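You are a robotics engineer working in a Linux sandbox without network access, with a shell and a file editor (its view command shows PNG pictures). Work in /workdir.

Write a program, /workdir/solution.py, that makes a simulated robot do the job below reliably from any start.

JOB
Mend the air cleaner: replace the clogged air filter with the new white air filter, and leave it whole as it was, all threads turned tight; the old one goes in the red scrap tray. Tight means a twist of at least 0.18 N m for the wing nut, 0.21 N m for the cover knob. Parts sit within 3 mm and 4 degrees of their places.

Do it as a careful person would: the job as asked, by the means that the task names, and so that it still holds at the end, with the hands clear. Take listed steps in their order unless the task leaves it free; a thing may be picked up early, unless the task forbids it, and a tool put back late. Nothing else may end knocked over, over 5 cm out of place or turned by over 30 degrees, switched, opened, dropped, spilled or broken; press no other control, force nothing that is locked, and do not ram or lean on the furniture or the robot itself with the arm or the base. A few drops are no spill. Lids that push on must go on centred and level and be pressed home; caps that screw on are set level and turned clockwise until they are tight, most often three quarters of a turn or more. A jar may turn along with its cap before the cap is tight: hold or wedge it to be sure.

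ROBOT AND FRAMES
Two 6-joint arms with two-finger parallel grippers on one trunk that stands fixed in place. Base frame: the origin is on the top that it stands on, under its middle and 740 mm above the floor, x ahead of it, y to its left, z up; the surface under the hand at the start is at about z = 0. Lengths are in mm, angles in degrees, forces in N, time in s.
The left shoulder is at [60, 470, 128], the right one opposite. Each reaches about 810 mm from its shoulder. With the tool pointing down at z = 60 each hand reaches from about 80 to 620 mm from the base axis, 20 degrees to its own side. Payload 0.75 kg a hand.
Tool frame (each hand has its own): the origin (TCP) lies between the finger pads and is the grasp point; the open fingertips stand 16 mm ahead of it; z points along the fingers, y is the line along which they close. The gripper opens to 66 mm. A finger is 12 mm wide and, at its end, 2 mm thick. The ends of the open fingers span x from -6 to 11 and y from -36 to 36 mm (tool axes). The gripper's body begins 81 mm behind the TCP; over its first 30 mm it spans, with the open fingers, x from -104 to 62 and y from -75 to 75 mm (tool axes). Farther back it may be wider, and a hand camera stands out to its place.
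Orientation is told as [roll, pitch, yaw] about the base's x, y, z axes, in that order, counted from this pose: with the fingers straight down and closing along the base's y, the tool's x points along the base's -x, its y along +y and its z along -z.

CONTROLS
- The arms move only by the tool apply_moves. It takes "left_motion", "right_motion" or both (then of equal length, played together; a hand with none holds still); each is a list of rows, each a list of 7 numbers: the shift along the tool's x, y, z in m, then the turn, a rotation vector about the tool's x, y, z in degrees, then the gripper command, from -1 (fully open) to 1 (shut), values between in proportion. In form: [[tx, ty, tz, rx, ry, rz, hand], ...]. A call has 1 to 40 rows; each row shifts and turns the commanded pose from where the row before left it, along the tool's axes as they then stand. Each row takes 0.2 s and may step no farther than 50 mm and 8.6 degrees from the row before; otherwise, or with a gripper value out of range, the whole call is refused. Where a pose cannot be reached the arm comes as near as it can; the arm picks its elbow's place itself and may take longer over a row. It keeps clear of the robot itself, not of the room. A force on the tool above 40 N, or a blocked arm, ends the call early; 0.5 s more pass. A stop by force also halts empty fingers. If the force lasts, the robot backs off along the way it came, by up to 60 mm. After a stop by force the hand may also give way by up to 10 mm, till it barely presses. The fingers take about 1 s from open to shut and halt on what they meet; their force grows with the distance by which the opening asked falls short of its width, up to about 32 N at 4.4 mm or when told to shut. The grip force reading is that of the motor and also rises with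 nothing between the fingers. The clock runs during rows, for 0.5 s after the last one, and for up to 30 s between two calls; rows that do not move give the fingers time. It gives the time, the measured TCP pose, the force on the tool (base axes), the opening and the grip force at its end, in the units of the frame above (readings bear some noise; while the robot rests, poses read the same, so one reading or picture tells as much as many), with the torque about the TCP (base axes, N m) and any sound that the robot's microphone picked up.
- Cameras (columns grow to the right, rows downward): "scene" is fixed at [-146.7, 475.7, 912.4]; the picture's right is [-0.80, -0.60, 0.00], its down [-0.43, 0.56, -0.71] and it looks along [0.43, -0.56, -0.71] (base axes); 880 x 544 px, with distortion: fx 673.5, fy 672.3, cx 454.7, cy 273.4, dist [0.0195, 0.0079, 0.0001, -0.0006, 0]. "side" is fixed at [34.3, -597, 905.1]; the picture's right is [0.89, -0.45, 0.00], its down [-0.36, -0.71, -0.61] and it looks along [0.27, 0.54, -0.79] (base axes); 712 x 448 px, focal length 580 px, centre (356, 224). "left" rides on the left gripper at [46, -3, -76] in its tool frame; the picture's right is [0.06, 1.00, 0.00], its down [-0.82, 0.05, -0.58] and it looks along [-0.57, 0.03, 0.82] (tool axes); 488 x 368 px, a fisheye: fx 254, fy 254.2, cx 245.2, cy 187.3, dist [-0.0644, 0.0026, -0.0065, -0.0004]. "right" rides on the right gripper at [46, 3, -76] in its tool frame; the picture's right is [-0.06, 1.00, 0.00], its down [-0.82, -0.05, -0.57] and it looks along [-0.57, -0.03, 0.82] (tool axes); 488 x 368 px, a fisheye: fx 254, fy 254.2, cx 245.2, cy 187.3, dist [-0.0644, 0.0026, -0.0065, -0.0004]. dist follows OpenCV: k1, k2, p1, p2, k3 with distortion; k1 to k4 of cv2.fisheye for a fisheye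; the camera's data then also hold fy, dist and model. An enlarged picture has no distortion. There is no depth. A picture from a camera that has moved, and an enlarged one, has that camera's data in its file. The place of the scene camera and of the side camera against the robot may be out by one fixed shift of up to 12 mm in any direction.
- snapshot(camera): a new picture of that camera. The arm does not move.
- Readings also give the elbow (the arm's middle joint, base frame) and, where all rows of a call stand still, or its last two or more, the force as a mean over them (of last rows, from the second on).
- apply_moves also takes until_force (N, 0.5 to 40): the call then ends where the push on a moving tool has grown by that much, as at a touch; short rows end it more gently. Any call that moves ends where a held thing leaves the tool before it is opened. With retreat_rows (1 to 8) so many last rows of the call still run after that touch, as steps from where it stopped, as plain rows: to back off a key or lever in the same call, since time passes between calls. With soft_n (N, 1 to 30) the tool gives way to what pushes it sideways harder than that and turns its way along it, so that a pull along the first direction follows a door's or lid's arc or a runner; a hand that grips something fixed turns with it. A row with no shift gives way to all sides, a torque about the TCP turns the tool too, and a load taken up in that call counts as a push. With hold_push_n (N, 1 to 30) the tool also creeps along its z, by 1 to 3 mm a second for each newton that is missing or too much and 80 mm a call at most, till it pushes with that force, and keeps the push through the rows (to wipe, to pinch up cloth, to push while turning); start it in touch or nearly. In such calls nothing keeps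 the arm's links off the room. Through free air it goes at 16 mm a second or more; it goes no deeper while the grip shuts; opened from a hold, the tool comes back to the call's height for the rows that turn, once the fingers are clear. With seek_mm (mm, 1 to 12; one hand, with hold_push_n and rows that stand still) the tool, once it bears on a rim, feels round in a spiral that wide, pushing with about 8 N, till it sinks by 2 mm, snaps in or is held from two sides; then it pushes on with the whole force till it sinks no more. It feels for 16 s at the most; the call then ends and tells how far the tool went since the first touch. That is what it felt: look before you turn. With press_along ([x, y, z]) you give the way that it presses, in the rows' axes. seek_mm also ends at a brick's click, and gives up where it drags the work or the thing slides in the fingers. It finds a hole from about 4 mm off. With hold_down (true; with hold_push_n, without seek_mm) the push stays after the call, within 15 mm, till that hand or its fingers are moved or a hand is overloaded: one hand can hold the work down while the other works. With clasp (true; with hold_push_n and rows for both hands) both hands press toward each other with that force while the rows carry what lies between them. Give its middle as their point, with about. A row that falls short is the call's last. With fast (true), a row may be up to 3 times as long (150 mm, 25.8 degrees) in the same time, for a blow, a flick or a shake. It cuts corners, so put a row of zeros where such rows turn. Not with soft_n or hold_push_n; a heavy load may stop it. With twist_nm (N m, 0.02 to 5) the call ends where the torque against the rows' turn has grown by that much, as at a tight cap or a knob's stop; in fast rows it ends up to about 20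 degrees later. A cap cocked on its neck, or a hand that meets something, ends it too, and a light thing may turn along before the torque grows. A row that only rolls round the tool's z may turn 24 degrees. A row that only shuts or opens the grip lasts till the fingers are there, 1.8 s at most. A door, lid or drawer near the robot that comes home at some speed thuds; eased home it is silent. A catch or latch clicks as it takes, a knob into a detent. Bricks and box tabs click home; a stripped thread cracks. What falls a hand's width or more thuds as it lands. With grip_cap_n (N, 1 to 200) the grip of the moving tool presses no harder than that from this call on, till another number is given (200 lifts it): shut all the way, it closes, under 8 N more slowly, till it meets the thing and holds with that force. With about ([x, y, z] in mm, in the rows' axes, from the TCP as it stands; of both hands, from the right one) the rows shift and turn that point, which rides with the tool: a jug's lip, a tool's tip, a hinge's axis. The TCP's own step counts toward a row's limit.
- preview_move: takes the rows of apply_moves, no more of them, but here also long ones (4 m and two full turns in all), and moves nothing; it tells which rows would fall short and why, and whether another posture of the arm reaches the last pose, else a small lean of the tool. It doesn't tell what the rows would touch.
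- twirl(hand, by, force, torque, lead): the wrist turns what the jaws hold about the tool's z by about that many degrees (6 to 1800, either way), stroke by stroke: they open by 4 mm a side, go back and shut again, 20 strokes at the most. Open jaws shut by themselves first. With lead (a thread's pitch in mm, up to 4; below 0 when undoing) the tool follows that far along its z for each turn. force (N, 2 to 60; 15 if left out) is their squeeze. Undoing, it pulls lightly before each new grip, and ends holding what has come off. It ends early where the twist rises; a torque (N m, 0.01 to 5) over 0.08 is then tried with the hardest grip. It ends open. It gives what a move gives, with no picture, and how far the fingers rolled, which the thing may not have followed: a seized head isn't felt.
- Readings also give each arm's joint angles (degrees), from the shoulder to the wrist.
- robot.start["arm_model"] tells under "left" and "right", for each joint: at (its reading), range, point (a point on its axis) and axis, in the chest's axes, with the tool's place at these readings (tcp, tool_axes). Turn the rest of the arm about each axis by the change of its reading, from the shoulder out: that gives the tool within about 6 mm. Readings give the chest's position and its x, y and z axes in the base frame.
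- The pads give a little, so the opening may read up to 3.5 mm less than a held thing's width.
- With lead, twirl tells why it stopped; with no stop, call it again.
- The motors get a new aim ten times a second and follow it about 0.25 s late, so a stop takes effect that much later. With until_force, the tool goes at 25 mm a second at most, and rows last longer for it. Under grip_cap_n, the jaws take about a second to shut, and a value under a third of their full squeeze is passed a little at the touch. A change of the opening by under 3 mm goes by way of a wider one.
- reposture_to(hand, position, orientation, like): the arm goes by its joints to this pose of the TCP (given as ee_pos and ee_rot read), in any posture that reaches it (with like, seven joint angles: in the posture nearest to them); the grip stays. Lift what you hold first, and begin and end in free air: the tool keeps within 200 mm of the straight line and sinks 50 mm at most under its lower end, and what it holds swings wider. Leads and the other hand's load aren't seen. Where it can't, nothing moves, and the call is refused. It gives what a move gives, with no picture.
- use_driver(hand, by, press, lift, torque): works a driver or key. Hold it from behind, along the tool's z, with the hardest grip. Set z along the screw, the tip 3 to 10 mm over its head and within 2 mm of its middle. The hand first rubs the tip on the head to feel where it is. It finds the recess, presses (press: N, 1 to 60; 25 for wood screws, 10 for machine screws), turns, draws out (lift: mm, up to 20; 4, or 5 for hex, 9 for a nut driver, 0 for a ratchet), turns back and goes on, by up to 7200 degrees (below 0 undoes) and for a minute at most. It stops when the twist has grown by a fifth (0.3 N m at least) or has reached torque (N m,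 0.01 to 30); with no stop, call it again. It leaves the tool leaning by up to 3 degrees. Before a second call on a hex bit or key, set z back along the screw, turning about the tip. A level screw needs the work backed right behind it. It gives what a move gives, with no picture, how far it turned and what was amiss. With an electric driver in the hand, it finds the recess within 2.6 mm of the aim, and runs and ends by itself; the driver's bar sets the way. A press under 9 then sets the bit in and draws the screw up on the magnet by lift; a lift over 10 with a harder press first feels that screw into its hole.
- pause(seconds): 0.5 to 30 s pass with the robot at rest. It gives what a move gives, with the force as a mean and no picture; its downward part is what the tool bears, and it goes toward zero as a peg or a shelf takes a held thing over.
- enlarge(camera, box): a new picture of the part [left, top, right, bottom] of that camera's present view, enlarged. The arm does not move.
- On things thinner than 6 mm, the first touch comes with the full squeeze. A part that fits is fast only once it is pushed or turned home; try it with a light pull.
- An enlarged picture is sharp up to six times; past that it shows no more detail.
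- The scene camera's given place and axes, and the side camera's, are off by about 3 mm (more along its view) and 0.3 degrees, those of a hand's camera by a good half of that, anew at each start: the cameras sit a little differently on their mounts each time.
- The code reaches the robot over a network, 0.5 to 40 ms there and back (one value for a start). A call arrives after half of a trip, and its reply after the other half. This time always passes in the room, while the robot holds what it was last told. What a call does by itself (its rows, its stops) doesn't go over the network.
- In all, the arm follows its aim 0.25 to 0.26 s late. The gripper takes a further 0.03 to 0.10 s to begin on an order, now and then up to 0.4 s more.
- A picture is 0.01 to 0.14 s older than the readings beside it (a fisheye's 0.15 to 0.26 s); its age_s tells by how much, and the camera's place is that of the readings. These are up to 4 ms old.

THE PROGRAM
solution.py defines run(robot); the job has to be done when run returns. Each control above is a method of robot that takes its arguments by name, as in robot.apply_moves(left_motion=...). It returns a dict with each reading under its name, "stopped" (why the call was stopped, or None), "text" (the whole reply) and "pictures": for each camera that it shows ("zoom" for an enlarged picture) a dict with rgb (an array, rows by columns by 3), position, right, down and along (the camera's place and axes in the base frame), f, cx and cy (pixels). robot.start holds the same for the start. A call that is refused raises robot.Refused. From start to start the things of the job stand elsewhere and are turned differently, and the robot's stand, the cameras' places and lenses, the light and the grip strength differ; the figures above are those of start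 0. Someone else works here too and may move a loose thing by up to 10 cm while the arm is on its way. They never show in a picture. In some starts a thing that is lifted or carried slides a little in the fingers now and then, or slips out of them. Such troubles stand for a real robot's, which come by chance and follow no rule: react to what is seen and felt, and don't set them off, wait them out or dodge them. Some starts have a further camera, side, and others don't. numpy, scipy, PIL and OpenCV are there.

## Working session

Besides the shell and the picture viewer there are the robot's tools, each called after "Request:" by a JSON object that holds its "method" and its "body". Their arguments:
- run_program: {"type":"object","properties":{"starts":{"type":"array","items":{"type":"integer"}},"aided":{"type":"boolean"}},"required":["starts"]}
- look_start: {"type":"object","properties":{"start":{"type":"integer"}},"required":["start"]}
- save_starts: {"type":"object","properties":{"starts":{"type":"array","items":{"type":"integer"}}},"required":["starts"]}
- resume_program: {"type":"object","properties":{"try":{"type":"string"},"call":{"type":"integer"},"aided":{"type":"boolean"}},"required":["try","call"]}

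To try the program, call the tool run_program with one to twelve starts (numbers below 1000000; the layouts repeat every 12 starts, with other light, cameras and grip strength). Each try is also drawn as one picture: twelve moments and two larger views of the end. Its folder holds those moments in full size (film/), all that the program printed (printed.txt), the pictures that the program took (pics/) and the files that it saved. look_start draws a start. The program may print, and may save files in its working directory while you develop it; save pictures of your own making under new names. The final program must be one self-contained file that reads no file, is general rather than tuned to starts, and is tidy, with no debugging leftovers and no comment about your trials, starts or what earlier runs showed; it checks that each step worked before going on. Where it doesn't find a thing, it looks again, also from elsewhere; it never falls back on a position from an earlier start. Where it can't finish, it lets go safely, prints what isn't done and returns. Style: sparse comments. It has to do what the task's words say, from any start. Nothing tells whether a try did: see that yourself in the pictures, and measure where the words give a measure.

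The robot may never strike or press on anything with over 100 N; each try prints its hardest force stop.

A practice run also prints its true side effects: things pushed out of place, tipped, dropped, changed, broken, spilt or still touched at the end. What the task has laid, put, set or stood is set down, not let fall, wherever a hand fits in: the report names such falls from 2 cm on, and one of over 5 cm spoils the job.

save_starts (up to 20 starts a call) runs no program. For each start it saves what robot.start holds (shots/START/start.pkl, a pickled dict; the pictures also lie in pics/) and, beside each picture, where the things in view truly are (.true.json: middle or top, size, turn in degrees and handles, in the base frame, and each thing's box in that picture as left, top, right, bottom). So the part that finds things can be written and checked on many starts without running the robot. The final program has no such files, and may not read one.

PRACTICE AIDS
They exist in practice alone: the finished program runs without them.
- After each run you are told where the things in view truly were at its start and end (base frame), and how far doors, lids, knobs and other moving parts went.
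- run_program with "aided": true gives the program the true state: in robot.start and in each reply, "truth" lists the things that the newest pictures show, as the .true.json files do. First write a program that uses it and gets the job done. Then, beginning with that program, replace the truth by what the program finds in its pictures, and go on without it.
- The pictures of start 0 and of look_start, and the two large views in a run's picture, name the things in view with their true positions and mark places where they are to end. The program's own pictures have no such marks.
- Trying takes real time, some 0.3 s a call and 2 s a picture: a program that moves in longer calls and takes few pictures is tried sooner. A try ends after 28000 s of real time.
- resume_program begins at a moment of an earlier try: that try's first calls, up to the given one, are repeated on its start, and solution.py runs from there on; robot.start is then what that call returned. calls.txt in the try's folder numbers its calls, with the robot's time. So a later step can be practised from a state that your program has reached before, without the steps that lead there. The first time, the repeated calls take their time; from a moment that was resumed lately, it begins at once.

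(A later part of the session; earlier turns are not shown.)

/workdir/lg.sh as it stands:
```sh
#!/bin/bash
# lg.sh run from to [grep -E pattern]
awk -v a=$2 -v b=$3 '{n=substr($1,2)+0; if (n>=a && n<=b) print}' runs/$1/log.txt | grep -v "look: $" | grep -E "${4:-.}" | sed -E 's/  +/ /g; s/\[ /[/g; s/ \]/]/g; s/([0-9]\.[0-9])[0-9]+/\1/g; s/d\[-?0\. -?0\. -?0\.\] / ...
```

View /workdir/runs/016_start0/film.png

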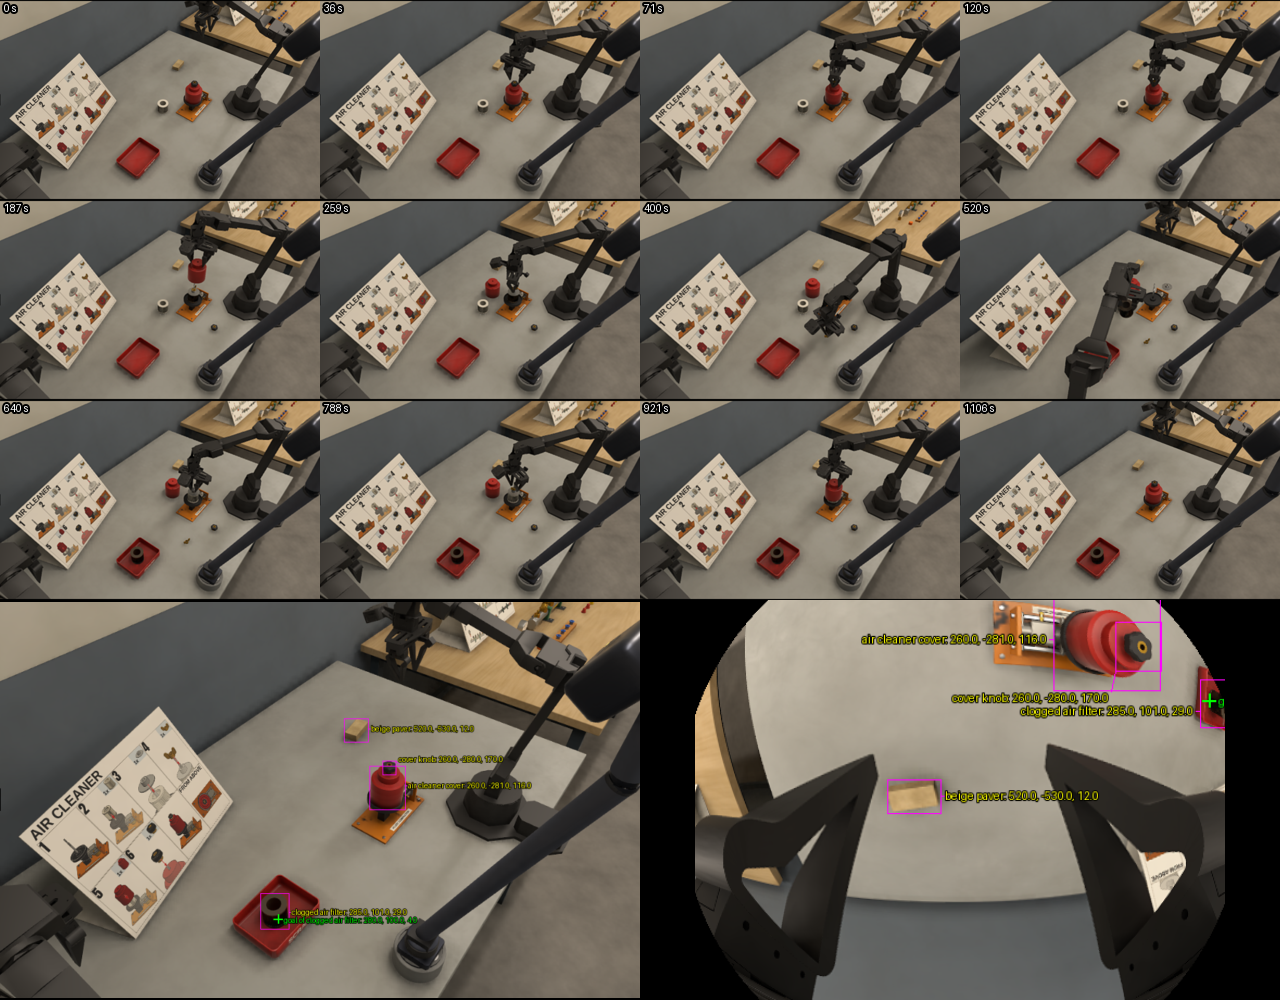

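Request:
{"method": "run_program", "body": {"starts": [1,2,3,4,5,6,7,8,9,10,11,24], "aided": true}}

```text
start 1: the program ran to its end; ended at 1182 s after 865 calls; force stops 0; side effects: none; picture: runs/017_start1/film.png
truly, at the start (base frame, mm): white air filter middle [145.0, 151.0, 25.0], turned 64.0 degrees; air cleaner cover middle [160.0, -80.0, 116.0], turned -90.0 degrees; cover knob middle [160.0, -80.0, 170.0], turned -90.0 degrees; red scrap tray top [180.0, 300.0, 4.0], turned -90.0 degrees; leaflet middle [396.0, 327.0, 133.0], turned -99.0 degrees; beige paver middle [420.0, -330.0, 12.0], turned -82.0 degrees; red scrap tray middle [180.0, 300.0, 18.0], turned -90.0 degrees
truly, at the end (base frame, mm): white air filter middle [160.0, -80.0, 97.0], turned 146.0 degrees; air cleaner cover middle [160.0, -81.0, 116.0], turned -87.0 degrees; cover knob middle [160.0, -80.0, 170.0], turned -14.0 degrees; clogged air filter middle [177.0, 293.0, 29.0], turned -81.0 degrees; red scrap tray top [180.0, 300.0, 4.0], turned -90.0 degrees; beige paver middle [420.0, -330.0, 12.0], turned -82.0 degrees; leaflet middle [404.0, 338.0, 133.0], turned -98.0 degrees; red scrap tray middle [180.0, 300.0, 18.0], turned -90.0 degrees
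new filter: 1.1 mm off its seat
filter plate: 1.1 mm off its seat
wing nut: 0.4 mm off its seat, tight at 0.34 N m
cover: 1.0 mm off its seat
cover knob: 1.0 mm off its seat, tight at 0.46 N m
calls 865 t 1181.6 cpu 21

start 2: the program ran to its end; ended at 1379 s after 1004 calls; force stops 0; side effects: none; picture: runs/017_start2/film.png
truly, at the start (base frame, mm): white air filter middle [200.0, -84.0, 25.0], turned 0.0 degrees; air cleaner cover middle [10.0, -130.0, 116.0], turned -90.0 degrees; cover knob middle [10.0, -130.0, 170.0], turned -90.0 degrees; red scrap tray top [30.0, 250.0, 4.0], turned -90.0 degrees; leaflet middle [380.0, 286.0, 133.0], turned -80.0 degrees; beige paver middle [270.0, -380.0, 12.0], turned -82.0 degrees
truly, at the end (base frame, mm): white air filter middle [10.0, -130.0, 97.0], turned 152.0 degrees; air cleaner cover middle [10.0, -131.0, 116.0], turned -90.0 degrees; wing nut middle [10.0, -130.0, 144.0], turned 45.0 degrees; cover knob middle [10.0, -130.0, 170.0], turned 45.0 degrees; clogged air filter middle [121.0, -94.0, 25.0], turned -159.0 degrees; red scrap tray top [30.0, 250.0, 4.0], turned -90.0 degrees; leaflet middle [380.0, 286.0, 133.0], turned -80.0 degrees; beige paver middle [270.0, -380.0, 12.0], turned -82.0 degrees
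Trying again: the new filter is out of the right hand's reach
Trying again: something is in the left hand's way
new filter: 1.1 mm off its seat
filter plate: 1.1 mm off its seat
wing nut: 1.2 mm off its seat, tight at 0.38 N m
cover: 0.9 mm off its seat
cover knob: 1.0 mm off its seat, tight at 0.46 N m
calls 1004 t 1379.2 cpu 28

start 3: the program ran to its end; ended at 1254 s after 904 calls; force stops 0; side effects: none; picture: runs/017_start3/film.png
truly, at the start (base frame, mm): white air filter middle [309.0, 57.0, 25.0], turned 31.0 degrees; air cleaner cover middle [160.0, 20.0, 116.0], turned -90.0 degrees; cover knob middle [160.0, 20.0, 170.0], turned -90.0 degrees; red scrap tray top [231.0, 233.0, 4.0], turned -127.0 degrees; red scrap tray middle [231.0, 233.0, 18.0], turned -127.0 degrees; beige paver middle [420.0, -230.0, 12.0], turned -82.0 degrees; leaflet middle [537.0, 439.0, 133.0], turned -79.0 degrees
truly, at the end (base frame, mm): white air filter middle [161.0, 20.0, 97.0], turned -1.0 degrees; air cleaner cover middle [159.0, 20.0, 116.0], turned -150.0 degrees; cover knob middle [160.0, 20.0, 170.0], turned 47.0 degrees; clogged air filter middle [228.0, 233.0, 29.0], turned 66.0 degrees; red scrap tray top [231.0, 233.0, 4.0], turned -127.0 degrees; red scrap tray middle [231.0, 233.0, 18.0], turned -127.0 degrees; leaflet middle [537.0, 439.0, 133.0], turned -79.0 degrees; beige paver middle [420.0, -230.0, 12.0], turned -82.0 degrees
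new filter: 1.0 mm off its seat
filter plate: 0.7 mm off its seat
wing nut: 0.6 mm off its seat, tight at 0.36 N m
cover: 0.8 mm off its seat
cover knob: 1.1 mm off its seat, tight at 0.41 N m
calls 904 t 1254.1 cpu 27

start 4: the program ran to its end; ended at 1200 s after 863 calls; force stops 0; side effects: none; picture: runs/017_start4/film.png
truly, at the start (base frame, mm): white air filter middle [378.0, -284.0, 25.0], turned -173.0 degrees; air cleaner cover middle [260.0, -280.0, 116.0], turned -90.0 degrees; cover knob middle [260.0, -280.0, 170.0], turned -90.0 degrees; red scrap tray top [280.0, 100.0, 4.0], turned -90.0 degrees; beige paver middle [520.0, -530.0, 12.0], turned -82.0 degrees
truly, at the end (base frame, mm): white air filter middle [260.0, -280.0, 97.0], turned -102.0 degrees; air cleaner cover middle [260.0, -280.0, 116.0], turned -91.0 degrees; cover knob middle [260.0, -280.0, 170.0], turned 43.0 degrees; clogged air filter middle [284.0, 100.0, 29.0], turned 96.0 degrees; red scrap tray top [280.0, 100.0, 4.0], turned -90.0 degrees; beige paver middle [520.0, -530.0, 12.0], turned -82.0 degrees
new filter: 0.6 mm off its seat
filter plate: 0.7 mm off its seat
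wing nut: 0.3 mm off its seat, tight at 0.38 N m
cover: 0.6 mm off its seat
cover knob: 0.9 mm off its seat, tight at 0.44 N m
calls 863 t 1200.0 cpu 22

start 5: the program ran to its end; ended at 1179 s after 822 calls; force stops 0; side effects: none; picture: runs/017_start5/film.png
truly, at the start (base frame, mm): white air filter middle [140.0, -186.0, 25.0], turned -53.0 degrees; air cleaner cover middle [10.0, -180.0, 116.0], turned -90.0 degrees; cover knob middle [10.0, -180.0, 170.0], turned -90.0 degrees; red scrap tray top [30.0, 200.0, 4.0], turned -90.0 degrees; leaflet middle [361.0, 276.0, 133.0], turned -71.0 degrees; beige paver middle [270.0, -430.0, 12.0], turned -82.0 degrees
truly, at the end (base frame, mm): white air filter middle [10.0, -180.0, 97.0], turned 11.0 degrees; air cleaner cover middle [11.0, -181.0, 116.0], turned -90.0 degrees; cover knob middle [10.0, -180.0, 170.0], turned 61.0 degrees; clogged air filter middle [17.0, 200.0, 29.0], turned 98.0 degrees; red scrap tray top [30.0, 200.0, 4.0], turned -90.0 degrees; beige paver middle [270.0, -430.0, 12.0], turned -82.0 degrees; leaflet middle [361.0, 276.0, 133.0], turned -71.0 degrees
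new filter: 1.1 mm off its seat
filter plate: 1.0 mm off its seat
wing nut: 0.9 mm off its seat, tight at 0.34 N m
cover: 1.4 mm off its seat
cover knob: 0.9 mm off its seat, tight at 0.37 N m
calls 822 t 1179.4 cpu 19

start 6: the program ran to its end; ended at 1092 s after 780 calls; force stops 0; side effects: none; picture: runs/017_start6/film.png
truly, at the start (base frame, mm): white air filter middle [365.0, 59.0, 25.0], turned -73.0 degrees; air cleaner cover middle [260.0, 20.0, 116.0], turned -90.0 degrees; cover knob middle [260.0, 20.0, 170.0], turned -90.0 degrees; red scrap tray top [280.0, 400.0, 4.0], turned -90.0 degrees; red scrap tray middle [280.0, 400.0, 18.0], turned -90.0 degrees; leaflet middle [535.0, 420.0, 133.0], turned -84.0 degrees
truly, at the end (base frame, mm): white air filter middle [260.0, 20.0, 97.0], turned -33.0 degrees; air cleaner cover middle [260.0, 21.0, 116.0], turned -93.0 degrees; cover knob middle [260.0, 20.0, 170.0], turned -179.0 degrees; clogged air filter middle [282.0, 407.0, 29.0], turned -41.0 degrees; red scrap tray top [280.0, 400.0, 4.0], turned -90.0 degrees; red scrap tray middle [280.0, 400.0, 18.0], turned -90.0 degrees; leaflet middle [535.0, 420.0, 133.0], turned -84.0 degrees
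new filter: 1.5 mm off its seat
filter plate: 1.3 mm off its seat
wing nut: 0.9 mm off its seat, tight at 0.40 N m
cover: 1.0 mm off its seat
cover knob: 0.7 mm off its seat, tight at 0.43 N m
calls 780 t 1092.3 cpu 20

start 7: the program ran to its end; ended at 247 s after 185 calls; force stops 0; side effects: none; picture: runs/017_start7/film.png
truly, at the start (base frame, mm): white air filter middle [224.0, 143.0, 25.0], turned -121.0 degrees; air cleaner cover middle [260.0, 20.0, 116.0], turned -90.0 degrees; cover knob middle [260.0, 20.0, 170.0], turned -90.0 degrees; red scrap tray top [280.0, 400.0, 4.0], turned -90.0 degrees; red scrap tray middle [280.0, 400.0, 18.0], turned -90.0 degrees; leaflet middle [652.0, 398.0, 133.0], turned -104.0 degrees; beige paver middle [520.0, -230.0, 12.0], turned -82.0 degrees
truly, at the end (base frame, mm): white air filter middle [224.0, 143.0, 25.0], turned -121.0 degrees; air cleaner cover middle [255.0, 25.0, 128.0], turned -88.0 degrees; cover knob middle [382.0, 179.0, 11.0], turned 16.0 degrees; clogged air filter middle [260.0, 20.0, 97.0], turned -90.0 degrees; red scrap tray top [280.0, 400.0, 4.0], turned -90.0 degrees; red scrap tray middle [280.0, 400.0, 18.0], turned -90.0 degrees; leaflet middle [652.0, 398.0, 133.0], turned -104.0 degrees; beige paver middle [520.0, -230.0, 12.0], turned -82.0 degrees
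Trying again: the cover slipped
Trying again: the fingers did not get round the cover
Trying again: the fingers did not get round the cover
Trying again: the fingers did not get round the cover
Trying again: the fingers did not get round the cover
Trying again: the fingers did not get round the cover
Stopped: too many tries went wrong.
Not done: g the cover, g the wing nut, g the filter plate, g the clogged filter, g the new filter, g the filter plate, g the wing nut, g the cover, g the cover knob
calls 185 t 246.9 cpu 8

start 8: the program ran to its end; ended at 1138 s after 816 calls; force stops 0; side effects: none; picture: runs/017_start8/film.png
truly, at the start (base frame, mm): white air filter middle [106.0, -30.0, 25.0], turned -89.0 degrees; air cleaner cover middle [60.0, -180.0, 116.0], turned -90.0 degrees; cover knob middle [60.0, -180.0, 170.0], turned -90.0 degrees; red scrap tray top [80.0, 200.0, 4.0], turned -90.0 degrees; beige paver middle [320.0, -430.0, 12.0], turned -82.0 degrees; leaflet middle [325.0, 172.0, 133.0], turned -97.0 degrees
truly, at the end (base frame, mm): white air filter middle [60.0, -180.0, 97.0], turned -89.0 degrees; air cleaner cover middle [60.0, -180.0, 116.0], turned -105.0 degrees; cover knob middle [60.0, -180.0, 170.0], turned 2.0 degrees; clogged air filter middle [97.0, 199.0, 29.0], turned 46.0 degrees; red scrap tray top [80.0, 200.0, 4.0], turned -90.0 degrees; beige paver middle [320.0, -430.0, 12.0], turned -82.0 degrees; leaflet middle [325.0, 172.0, 133.0], turned -97.0 degrees
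new filter: 1.7 mm off its seat
filter plate: 1.2 mm off its seat
wing nut: 1.5 mm off its seat, tight at 0.34 N m
cover: 0.6 mm off its seat
cover knob: 1.0 mm off its seat, tight at 0.43 N m
calls 816 t 1138.0 cpu 23

start 9: the program ran to its end; ended at 1117 s after 816 calls; force stops 0; side effects: none; picture: runs/017_start9/film.png
truly, at the start (base frame, mm): white air filter middle [92.0, -21.0, 25.0], turned -82.0 degrees; air cleaner cover middle [110.0, -180.0, 116.0], turned -90.0 degrees; cover knob middle [110.0, -180.0, 170.0], turned -90.0 degrees; red scrap tray top [130.0, 200.0, 4.0], turned -90.0 degrees; leaflet middle [367.0, 328.0, 133.0], turned -75.0 degrees; beige paver middle [370.0, -430.0, 12.0], turned -82.0 degrees
truly, at the end (base frame, mm): white air filter middle [110.0, -180.0, 97.0], turned -10.0 degrees; air cleaner cover middle [111.0, -180.0, 116.0], turned -85.0 degrees; cover knob middle [110.0, -180.0, 170.0], turned 0.0 degrees; clogged air filter middle [137.0, 198.0, 29.0], turned -48.0 degrees; red scrap tray top [130.0, 200.0, 4.0], turned -90.0 degrees; leaflet middle [367.0, 328.0, 133.0], turned -75.0 degrees; beige paver middle [370.0, -430.0, 12.0], turned -82.0 degrees; red scrap tray middle [130.0, 200.0, 18.0], turned -90.0 degrees
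new filter: 0.8 mm off its seat
filter plate: 0.6 mm off its seat
wing nut: 0.5 mm off its seat, tight at 0.34 N m
cover: 1.6 mm off its seat
cover knob: 1.1 mm off its seat, tight at 0.45 N m
calls 816 t 1116.7 cpu 25

start 10: the program ran to its end; ended at 1208 s after 856 calls; force stops 0; side effects: none; picture: runs/017_start10/film.png
truly, at the start (base frame, mm): white air filter middle [298.0, 228.0, 25.0], turned -70.0 degrees; air cleaner cover middle [260.0, 20.0, 116.0], turned -90.0 degrees; cover knob middle [260.0, 20.0, 170.0], turned -90.0 degrees; red scrap tray top [280.0, 400.0, 4.0], turned -90.0 degrees; red scrap tray middle [280.0, 400.0, 18.0], turned -90.0 degrees; leaflet middle [582.0, 396.0, 133.0], turned -103.0 degrees; beige paver middle [520.0, -230.0, 12.0], turned -82.0 degrees
truly, at the end (base frame, mm): white air filter middle [260.0, 20.0, 97.0], turned 50.0 degrees; air cleaner cover middle [259.0, 21.0, 116.0], turned -108.0 degrees; cover knob middle [260.0, 20.0, 170.0], turned 59.0 degrees; clogged air filter middle [276.0, 399.0, 29.0], turned -13.0 degrees; red scrap tray top [280.0, 400.0, 4.0], turned -90.0 degrees; red scrap tray middle [280.0, 400.0, 18.0], turned -90.0 degrees; leaflet middle [582.0, 396.0, 133.0], turned -103.0 degrees; beige paver middle [520.0, -230.0, 12.0], turned -82.0 degrees
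new filter: 1.4 mm off its seat
filter plate: 1.2 mm off its seat
wing nut: 0.2 mm off its seat, tight at 0.40 N m
cover: 1.5 mm off its seat
cover knob: 1.2 mm off its seat, tight at 0.40 N m
calls 856 t 1207.7 cpu 21

start 11: the program ran to its end; ended at 1326 s after 962 calls; force stops 4, the hardest at 40 N; side effects: none; picture: runs/017_start11/film.png
truly, at the start (base frame, mm): white air filter middle [367.0, 60.0, 25.0], turned 100.0 degrees; air cleaner cover middle [260.0, -80.0, 116.0], turned -90.0 degrees; cover knob middle [260.0, -80.0, 170.0], turned -90.0 degrees; red scrap tray top [280.0, 300.0, 4.0], turned -90.0 degrees; red scrap tray middle [280.0, 300.0, 18.0], turned -90.0 degrees
truly, at the end (base frame, mm): white air filter middle [260.0, -79.0, 97.0], turned 16.0 degrees; air cleaner cover middle [260.0, -80.0, 116.0], turned -90.0 degrees; cover knob middle [260.0, -80.0, 170.0], turned 107.0 degrees; clogged air filter middle [287.0, 312.0, 29.0], turned 70.0 degrees; red scrap tray top [280.0, 300.0, 4.0], turned -90.0 degrees; red scrap tray middle [280.0, 300.0, 18.0], turned -90.0 degrees; beige paver middle [520.0, -330.0, 12.0], turned -82.0 degrees
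Trying again: the right hand was stopped
Trying again: the right hand was stopped
Trying again: the fingers did not get round the new filter
Trying again: the right hand was stopped
Trying again: the right hand was stopped
Trying again: the right hand was stopped
Trying again: the right hand was stopped
new filter: 1.1 mm off its seat
filter plate: 0.9 mm off its seat
wing nut: 0.4 mm off its seat, tight at 0.37 N m
cover: 0.3 mm off its seat
cover knob: 0.9 mm off its seat, tight at 0.39 N m
calls 962 t 1326.3 cpu 20

start 24: the program ran to its end; ended at 1127 s after 809 calls; force stops 0; side effects: none; picture: runs/017_start24/film.png
truly, at the start (base frame, mm): white air filter middle [373.0, -188.0, 25.0], turned 41.0 degrees; air cleaner cover middle [260.0, -280.0, 116.0], turned -90.0 degrees; cover knob middle [260.0, -280.0, 170.0], turned -90.0 degrees; red scrap tray top [280.0, 100.0, 4.0], turned -90.0 degrees; beige paver middle [520.0, -530.0, 12.0], turned -82.0 degrees
truly, at the end (base frame, mm): white air filter middle [260.0, -280.0, 97.0], turned 98.0 degrees; air cleaner cover middle [260.0, -280.0, 116.0], turned -104.0 degrees; cover knob middle [260.0, -280.0, 170.0], turned 58.0 degrees; clogged air filter middle [286.0, 98.0, 29.0], turned -47.0 degrees; red scrap tray top [280.0, 100.0, 4.0], turned -90.0 degrees; beige paver middle [520.0, -530.0, 12.0], turned -82.0 degrees
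new filter: 1.2 mm off its seat
filter plate: 1.1 mm off its seat
wing nut: 0.4 mm off its seat, tight at 0.40 N m
cover: 0.6 mm off its seat
cover knob: 1.1 mm off its seat, tight at 0.48 N m
calls 809 t 1126.8 cpu 23
```

```bash
cd /workdir; n=$(grep -n "> scrap" runs/017_start2/log.txt | head -1 | cut -d'[' -f2 | cut -d' ' -f1); W=190 ./lg.sh 017_start2 $n $((n+190)) "^\[[0-9]+ [0-9]+\] +(>|[a-z_]+:|PRINT|NOTE)" | grep -v "approach\|observe" | head -70; W=190 ./lg.sh 017_start2 0 10 search
```

```text
[349 488] > scrap clogged filter
[349 488] > take_off clogged filter
[355 495] inspect: clogged filter [0.8 0.7 72.3] tilt [-0.9 -0.8] yaw -0.8 q70/119 (wide) TRUE [10.0,-130.0] foot 72.0 yaw -90.0 tilt 0
[361 504] feel: False z 116.0
[366 509] feel: False z 125.6 foot 82.3
[367 512] > fetch left clogged filter
[367 512] free_place: [120. -80. 0.]
[367 512] > set_down right 
[373 522] feel: False z 92.5 foot 49.2
[375 523] look: in hand [-0.2 2.4 42.5] tilt [0.1 -1.8] yaw -86.5 q65/168 (wide) TRUE [123.0,-93.0] foot 48.0 yaw -164.0 tilt 1
[379 529] feel: True z 44.0 foot 1.4
[381 532] > pick_up left clogged filter
[381 532] > sight left clogged filter
[381 532] > retreat right
[389 546] feel: False z 93.8
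[391 547] spot: clogged filter [203. -93.4 -3.9] tilt [-6.0 0.7] yaw 1.4 q76/63 (wide) TRUE [121.0,-92.0] foot 0.0 yaw -160.0 tilt 0
[396 554] feel: False z 84.6
[398 555] spot: clogged filter [197.5 -90.3 -0.4] tilt [-0.3 1.7] yaw 5.1 q66/150 (wide) TRUE [121.0,-92.0] foot 0.0 yaw -160.0 tilt 0
[404 565] feel: False z 43.5
[406 567] > sight left scrap tray
[412 578] look: in hand [0.9 -2.3 44.3] tilt [-0.7 2.2] yaw 107.0 q55/142 (wide) TRUE [121.0,-92.0] foot 0.0 yaw -160.0 tilt 0
[412 578] spot: scrap tray [23.4 241.2 0.8] tilt [0.2 0.6] yaw -1.8 q100/141 TRUE [30.0,250.0] foot 0.0 yaw -90.0 tilt 0
[412 578] > set_down left 
[418 588] feel: False z 110.3 foot 65.9
[420 589] look: in hand [0.4 -1.9 44.4] tilt [-0.3 1.9] yaw 107.1 q54/131 (wide) TRUE [121.0,-92.0] foot 0.0 yaw -160.0 tilt 0
[424 596] feel: True z 47.1 foot 2.7
[426 598] > sight left clogged filter
[429 600] spot: clogged filter [23.5 237.7 3.3] tilt [0.4 1.6] yaw -1.9 q67/138 (wide) TRUE [121.0,-92.0] foot 0.0 yaw -160.0 tilt 0
[429 600] > sight left scrap tray
[435 607] spot: scrap tray [23.9 242.5 0.4] tilt [-0.1 1.6] yaw -1.7 q100/168 TRUE [30.0,250.0] foot 0.0 yaw -90.0 tilt 0
[435 607] > install new filter
[435 607] > fetch right new filter
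[435 607] > pick_up right new filter
[435 607] > sight right new filter
[435 607] > retreat left
[443 621] feel: False z 108.1
[445 622] spot: new filter [163.9 -44.1 3.7] tilt [-1.4 1.2] yaw -4.6 q20/32 (wide) TRUE [28.0,244.0] foot 4.0 yaw -32.0 tilt 0
[448 625] spot: new filter [121.2 -75.5 -3.0] tilt [0.1 -1.5] yaw -0.5 q52/74 (wide) TRUE [28.0,244.0] foot 4.0 yaw -32.0 tilt 0
[448 625] > retreat right
[451 629] > find new filter
[466 635] > retreat left
[476 643] > retreat right
[486 651] > retreat left
[496 657] > retreat right
[504 666] search: new filter [25.0 234.6 0.] tilt [0. 0.] yaw -0.7 q63/128
[504 666] PRINT Trying again: the new filter is out of the right hand's reach
[504 666] > install new filter
[504 666] > fetch right new filter
[504 666] > pick_up left new filter
[504 666] > sight left new filter
[508 671] feel: False z 94.3
[510 672] spot: new filter [23.7 238.2 3.4] tilt [-0.0 1.4] yaw -0.2 q67/139 (wide) TRUE [28.0,244.0] foot 4.0 yaw -32.0 tilt 0
[516 681] feel: False z 47.1
[518 684] free_place: [120. -70. 0.]
[518 684] > set_down left 
[525 698] feel: True z 93.9 foot 50.5
[526 700] PRINT Trying again: something is in the left hand's way
[526 700] > install new filter
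[526 700] > fetch right new filter
[526 700] free_place: [240. 20. 0.]
[526 700] > set_down left 
[534 713] feel: False z 85.6 foot 42.2
[536 714] look: in hand [-1.1 -4.3 43.6] tilt [1.3 2.7] yaw 73.2 q51/133 (wide) TRUE [239.0,27.0] foot 41.0 yaw -76.0 tilt 2
[2 0] search: air cleaner [7.6 -121.4 -0.] tilt [0. 0.] yaw -0.1 q62/311
[4 0] search: new filter [204.6 -68.4 -0.] tilt [0. 0.] yaw 6.1 q52/133
[6 0] search: scrap tray [25.1 253.4 0.] tilt [0. 0.] yaw 0.1 q63/126
```

```bash
cd /workdir && W=220 ./lg.sh 017_start7 138 166 | grep -v approach
```

```text
[139 192] observe: err [6.4 0.1 4.1 -1.3 0.5 0.1] q83/104
[139 192] inspect: cover [3.4 -7.8 88.8] tilt [-5.0 9.7] yaw 0.3 q87/251 TRUE [260.0,19.0] foot 78.0 yaw -89.0 tilt 11
[140 194] l 5 d[1.1 -8.1 1.0] p[263.8,18.5,212.5] q6 110.7 F[2.0,-3.5,3.7] T-1 w65.6 
[141 196] l 5 d[2.5 -5.2 17.7] p[266.1,12.2,195.2] q6 110.7 F[2.8,-4.4,3.7] T-4 w65.6 
[142 197] l 5 d[-0.6 1.2 0.4] p[264.7,13.4,191.7] q6 110.8 F[3.9,-5.9,3.3] T-2 w65.6 
[143 199] l 5 d[-1. -0.3 -3.0] p[266.4,13.3,195.5] q6 111.1 F[3.7,-6.5,4.5] T-4 w65.6 
[144 200] l 6 d[0.7 -0.5 20.7] {'until_force': 8} p[265.9,14.2,185.1] q6 111.2 F[-1.9,6.9,-2.7] T1 w65.5 STOP4 the force on the tool changed by as much as was asked
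[145 201] l 4 d[0.3 -0.2 10.3] {'until_force': 8} p[264.7,14.8,184.9] q6 111.2 F[-3.3,8.7,-3.9] T-4 w65.5 STOP3 the force on the tool changed by as much as was asked
[145 201] feel: True z 189.0
[146 203] l 4 d[-1.0 0.8 -29.9] p[265.0,16.4,216.2] q6 111.1 F[-4.6,10.9,-5.7] T-3 w65.6 
[146 203] PRINT Trying again: the fingers did not get round the cover
[146 203] > remove cover
[146 203] > take_off cover
[147 203] l 1 d[0.0 7.8 28.0] r1 p[260.2,18.4,182.6] q6 110.9 F[5.2,-12.0,4.1] T3 w65.6 
[149 204] observe: err [6.6 -0.0 4.1 -1.3 0.5 0.1] q74/83
[149 204] inspect: cover [7.3 -5. 89.] tilt [-9.5 9.3] yaw 2.3 q84/261 TRUE [260.0,22.0] foot 76.0 yaw -88.0 tilt 13
[150 206] l 5 d[-3.6 -8.1 0.9] r-2 p[268.9,16.8,192.5] q6 112.4 F[0.8,-2.6,3.3] T-2 w65.6 
[151 208] l 5 d[-0.3 -0.4 -2.3] p[269.2,16.3,195.1] q6 112.3 F[1.5,-3.1,3.8] T-1 w65.6 
[152 209] l 6 d[0.7 -0.6 20.1] {'until_force': 8} p[268.2,18.2,187.1] q6 112.3 F[-5.2,10.5,-4.4] T0 w65.6 STOP4 the force on the tool changed by as much as was asked
[153 210] l 4 d[0.4 -0.3 12.2] {'until_force': 8} p[268.4,17.4,186.1] q6 112.4 F[-2.8,7.3,-3.1] T-4 w65.6 STOP4 the force on the tool changed by as much as was asked
[154 211] l 4 d[0.4 -0.3 11.2] {'until_force': 8} p[268.0,18.0,185.3] q6 112.4 F[-4.0,9.5,-4.4] T-1 w65.6 STOP3 the force on the tool changed by as much as was asked
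[154 211] feel: True z 189.4
[155 213] l 4 d[-1.0 0.9 -29.9] p[267.8,17.9,217.1] q6 112.3 F[-5.4,11.1,-4.7] T1 w65.6 
[155 213] PRINT Trying again: the fingers did not get round the cover
[155 213] > remove cover
[155 213] > take_off cover
[156 214] l 1 d[3.8 8.0 26.4] r2 p[263.5,18.8,182.5] q6 110.9 F[5.4,-12.3,5.1] T3 w65.6 
[158 215] observe: err [6.7 -0.1 3.9 -1.3 0.5 0.1] q75/88
[158 215] inspect: cover [6.4 -5.9 88.7] tilt [-10.3 10.9] yaw 3.3 q82/259 TRUE [259.0,22.0] foot 74.0 yaw -88.0 tilt 15
[159 216] l 5 d[-2.3 -8.3 0.8] r-3 p[269.5,15.8,190.6] q6 113.3 F[1.4,-3.3,4.3] T2 w65.6 
[160 218] l 5 d[0.5 0.8 -4.1] p[268.3,16.1,194.1] q6 113.4 F[1.3,-3.6,2.8] T-3 w65.6 
[161 219] l 5 d[0.7 -0.9 19.2] {'until_force': 8} p[266.7,16.4,183.5] q6 113.5 F[-3.0,5.9,-4.1] T6 w65.6 STOP4 the force on the tool changed by as much as was asked
[162 220] l 3 d[0.3 -0.4 8.6] {'until_force': 8} p[266.0,16.9,183.3] q6 113.5 F[-4.1,9.1,-4.1] T-2 w65.6 STOP3 the force on the tool changed by as much as was asked
[162 220] feel: True z 187.3
[163 222] l 4 d[-1.1 1.4 -29.9] p[265.1,18.1,214.8] q6 113.5 F[-5.8,11.4,-5.4] T0 w65.6 
[163 222] PRINT Trying again: the fingers did not get round the cover
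[163 222] > remove cover
[163 222] > take_off cover
[164 222] l 1 d[2.7 7.5 19.5] r3 p[260.3,18.3,188.4] q6 111.3 F[5.6,-13.0,4.2] T-1 w65.6 
[166 223] observe: err [6.5 -0.9 4.5 -1.0 0.5 0.1] q78/91
[166 223] inspect: cover [5.8 -5.4 87.4] tilt [-13.4 13.7] yaw 2.4 q82/247 TRUE [255.0,25.0] foot 68.0 yaw -88.0 tilt 20
```

```bash
cd /workdir && ls && wc -l src/*.py && cat src/a_geom.py src/b_models.py
```

```text
__pycache__
an1.py
ba.py
build.py
devtail.py
dv.py
ed.py
ex_t.py
lg.sh
lib.py
mont.py
pics
rect.py
runs
shots
solution.py
src
src_013
start0
sv.py
t1.py
t10.py
t11.py
t12.py
t13.py
t14.py
t15.py
t16.py
t17.py
t18.py
t19.py
t2.py
t3.py
t4.py
t5.py
t6.py
t7.py
t8.py
t9.py
trk.py
  106 src/a_geom.py
   74 src/b_models.py
  181 src/c_vision.py
   53 src/c_zmap.py
  201 src/d_hand.py
  539 src/e_job.py
 1154 total
"""Replace the filter of the air cleaner.

The hand cameras are matched against models of the cleaner and its parts. That tells where a hand truly is and
how a part sits in it, so each part can be brought onto the stud although the arm readings are off.
Lengths are in mm, angles in degrees, poses are 4 x 4 matrices.
"""
from collections import namedtuple
from contextlib import suppress
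from dataclasses import dataclass

import cv2
import numpy as np
from scipy.ndimage import gaussian_filter1d
from scipy.spatial.transform import Rotation

UP = np.array([0.0, 0.0, 1.0])
DOWN = np.diag([-1.0, 1.0, -1.0])


class Failure(Exception):
    """The job cannot go on."""


class Mishap(Exception):
    """A step went wrong and can be tried again."""


# ---------------------------------------------------------------- geometry

def norm(v):
    return np.linalg.norm(v, axis=-1)


def unit(v):
    return v / (norm(v)[..., None] + 1e-12)


def wrap(angle, period=360.0):
    return (angle + period / 2) % period - period / 2


def turn(vector):
    return Rotation.from_rotvec(vector, degrees=True).as_matrix()


def turn_vector(matrix):
    return Rotation.from_matrix(matrix).as_rotvec(degrees=True)


def swing(a, b):
    """The shortest turn that takes direction a to direction b."""
    axis = np.cross(a, b)
    return turn(unit(axis) * np.degrees(np.arctan2(norm(axis), a @ b)))


def bearing(v):
    return np.degrees(np.arctan2(v[1], v[0]))


def pose(position=(0, 0, 0), rotation=np.eye(3)):
    out = np.eye(4)
    out[:3, :3], out[:3, 3] = rotation, position
    return out


def upright(position, yaw=0.0):
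    return pose(position, turn(UP * yaw))


def shifted(frame, shift):
    return pose(frame[:3, 3] + shift, frame[:3, :3])


def inverse(frame):
    return pose(-frame[:3, :3].T @ frame[:3, 3], frame[:3, :3].T)


def carry(frame, points):
    return np.asarray(points, float) @ frame[:3, :3].T + frame[:3, 3]


def apart(a, b):
    """How far two frames lie apart, seen from above."""
    return norm((a - b)[:2, 3])


def tilt_of(frame):
    return np.degrees(np.arccos(min(1.0, abs(frame[2, 2]))))


def nudged(frame, change):
    """The frame shifted, and turned about its own origin, by a change given in the base's axes."""
    return pose(frame[:3, 3] + change[:3], turn(change[3:]) @ frame[:3, :3])


def change_between(start, end):
    return np.r_[end[:3, 3] - start[:3, 3], turn_vector(end[:3, :3] @ start[:3, :3].T)]


def line(start, end, step=30.0):
    """Poses that lead straight from start to end, a row apart."""
    change = change_between(start, end)
    count = int(max(norm(change[:3]) / step, norm(change[3:]) / 7)) + 1
    return [nudged(start, change * (k + 1) / count) for k in range(count)]


# ---------------------------------------------------------------- models

# Colour of a surface against its surroundings, as weights of red, green and blue.
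ANY = np.zeros(3)
LIGHT = np.full(3, 1 / 3)
DARK = -LIGHT
RED = np.array([0.7, -0.7, 0.0])
ORANGE = np.array([0.7, 0.0, -0.7])
BRASS = np.array([0.3, 0.5, -0.8])

# A shape is a list of convex pieces. Later pieces hide earlier ones, and one without colour only hides.
# Brass pieces make one body, with no edges between them.
Piece = namedtuple("Piece", "points colour")


def revolve(*profile, n=60):
    angle = np.arange(n) * 2 * np.pi / n
    return np.vstack([np.c_[r * np.cos(angle), r * np.sin(angle), np.full(n, z)] for r, z in profile])


def block(xs, ys, zs):
    return np.array([(x, y, z) for x in xs for y in ys for z in zs], float)


def lobed(*profile):
    points = revolve(*profile, n=72)
    points[:, :2] *= 1 + 0.08 * np.cos(6 * np.arctan2(points[:, 1:2], points[:, :1]))
    return points


def wing(sign):
    outline = ((7, 2.4), (15.2, 4.6), (16.2, 6), (17.7, 15.4), (17.1, 17.3), (16, 17.9), (11.4, 17.9), (6, 10))
    return np.array([(sign * x, y, z) for y in (-1.85, 1.85) for x, z in outline])


def fingers(width):
    outline = ((8, 0, 17), (-1.2, 0, 17), (-14, 0, -58), (13, 0, -58), (9, 3, 17), (17, 45, -25), (-14, 45, -58))
    return [Piece(np.array([(x, sign * (width / 2 + y), z) for x, y, z in outline]), None) for sign in (-1, 1)]


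def fingertips(width):
    """The tips and far edges of the fingers' inner faces, which stand out against the bench."""
    outline = ((8, 17), (-1.2, 17), (-6.3, -15), (8, -15))
    faces = [Piece(np.array([(x, y, z) for x, z in outline]), DARK) for y in (-width / 2, width / 2)]
    return faces + fingers(width + 3)


def placed(shape, frame):
    return [Piece(carry(frame, points), colour) for points, colour in shape]


def blank(shape):
    return [Piece(points, None) for points, _ in shape]


STUD_TIP = 172.5
BASE = [Piece(block((-50, 50), (-120, 70), (0, 6)), ORANGE),
        Piece(block((-38, 38), (-105, -92), (6, 65)), None),
        Piece(block((-29, 29), (-93, 0), (20, 58)), None),
        Piece(revolve((45, 68), (45, 78)), DARK)]
STUD = [Piece(revolve((3, 160), (3, 171.5), (1.9, STUD_TIP), n=20), ANY), Piece(revolve((1.9, STUD_TIP)), ANY)]
OLD_FILTER = [Piece(revolve((27, 0), (27, 50)), ANY), Piece(revolve((27, 50)), ANY), Piece(revolve((16, 50)), ANY)]
NEW_FILTER = [Piece(revolve((27, 0), (27, 50)), ANY), Piece(revolve((27, 50)), LIGHT), Piece(revolve((16, 50)), DARK)]
PLATE = [Piece(revolve((28, 0), (28, 2)), ANY), Piece(revolve((11, 2), (11, 13)), ANY),
         Piece(revolve((11, 13)), ANY), Piece(revolve((4.5, 13)), ANY)]
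NUT = [Piece(revolve((7.8, 0), (6.9, 10.1)), BRASS), Piece(revolve((4.2, 10.1)), -BRASS),
       Piece(wing(1), BRASS), Piece(wing(-1), BRASS)]
COVER = [Piece(revolve((39.9, 0), (39.9, 64), (36.5, 68)), RED), Piece(revolve((39.9, 64)), ANY),
         Piece(revolve((26, 67.5), (26, 86.7), (24.5, 88)), ANY), Piece(revolve((4, 88)), DARK)]
KNOB = [Piece(lobed((14.9, 8.6), (14.8, 18.3), (12.7, 21)), ANY), Piece(revolve((6.25, 21)), ORANGE),
        Piece(revolve((3.2, 21)), DARK)]
TRAY = [Piece(np.vstack([revolve((8, 0), (12, 35), n=24) + at for at in block((-47, 47), (-62, 62), [0])]), RED)]
```

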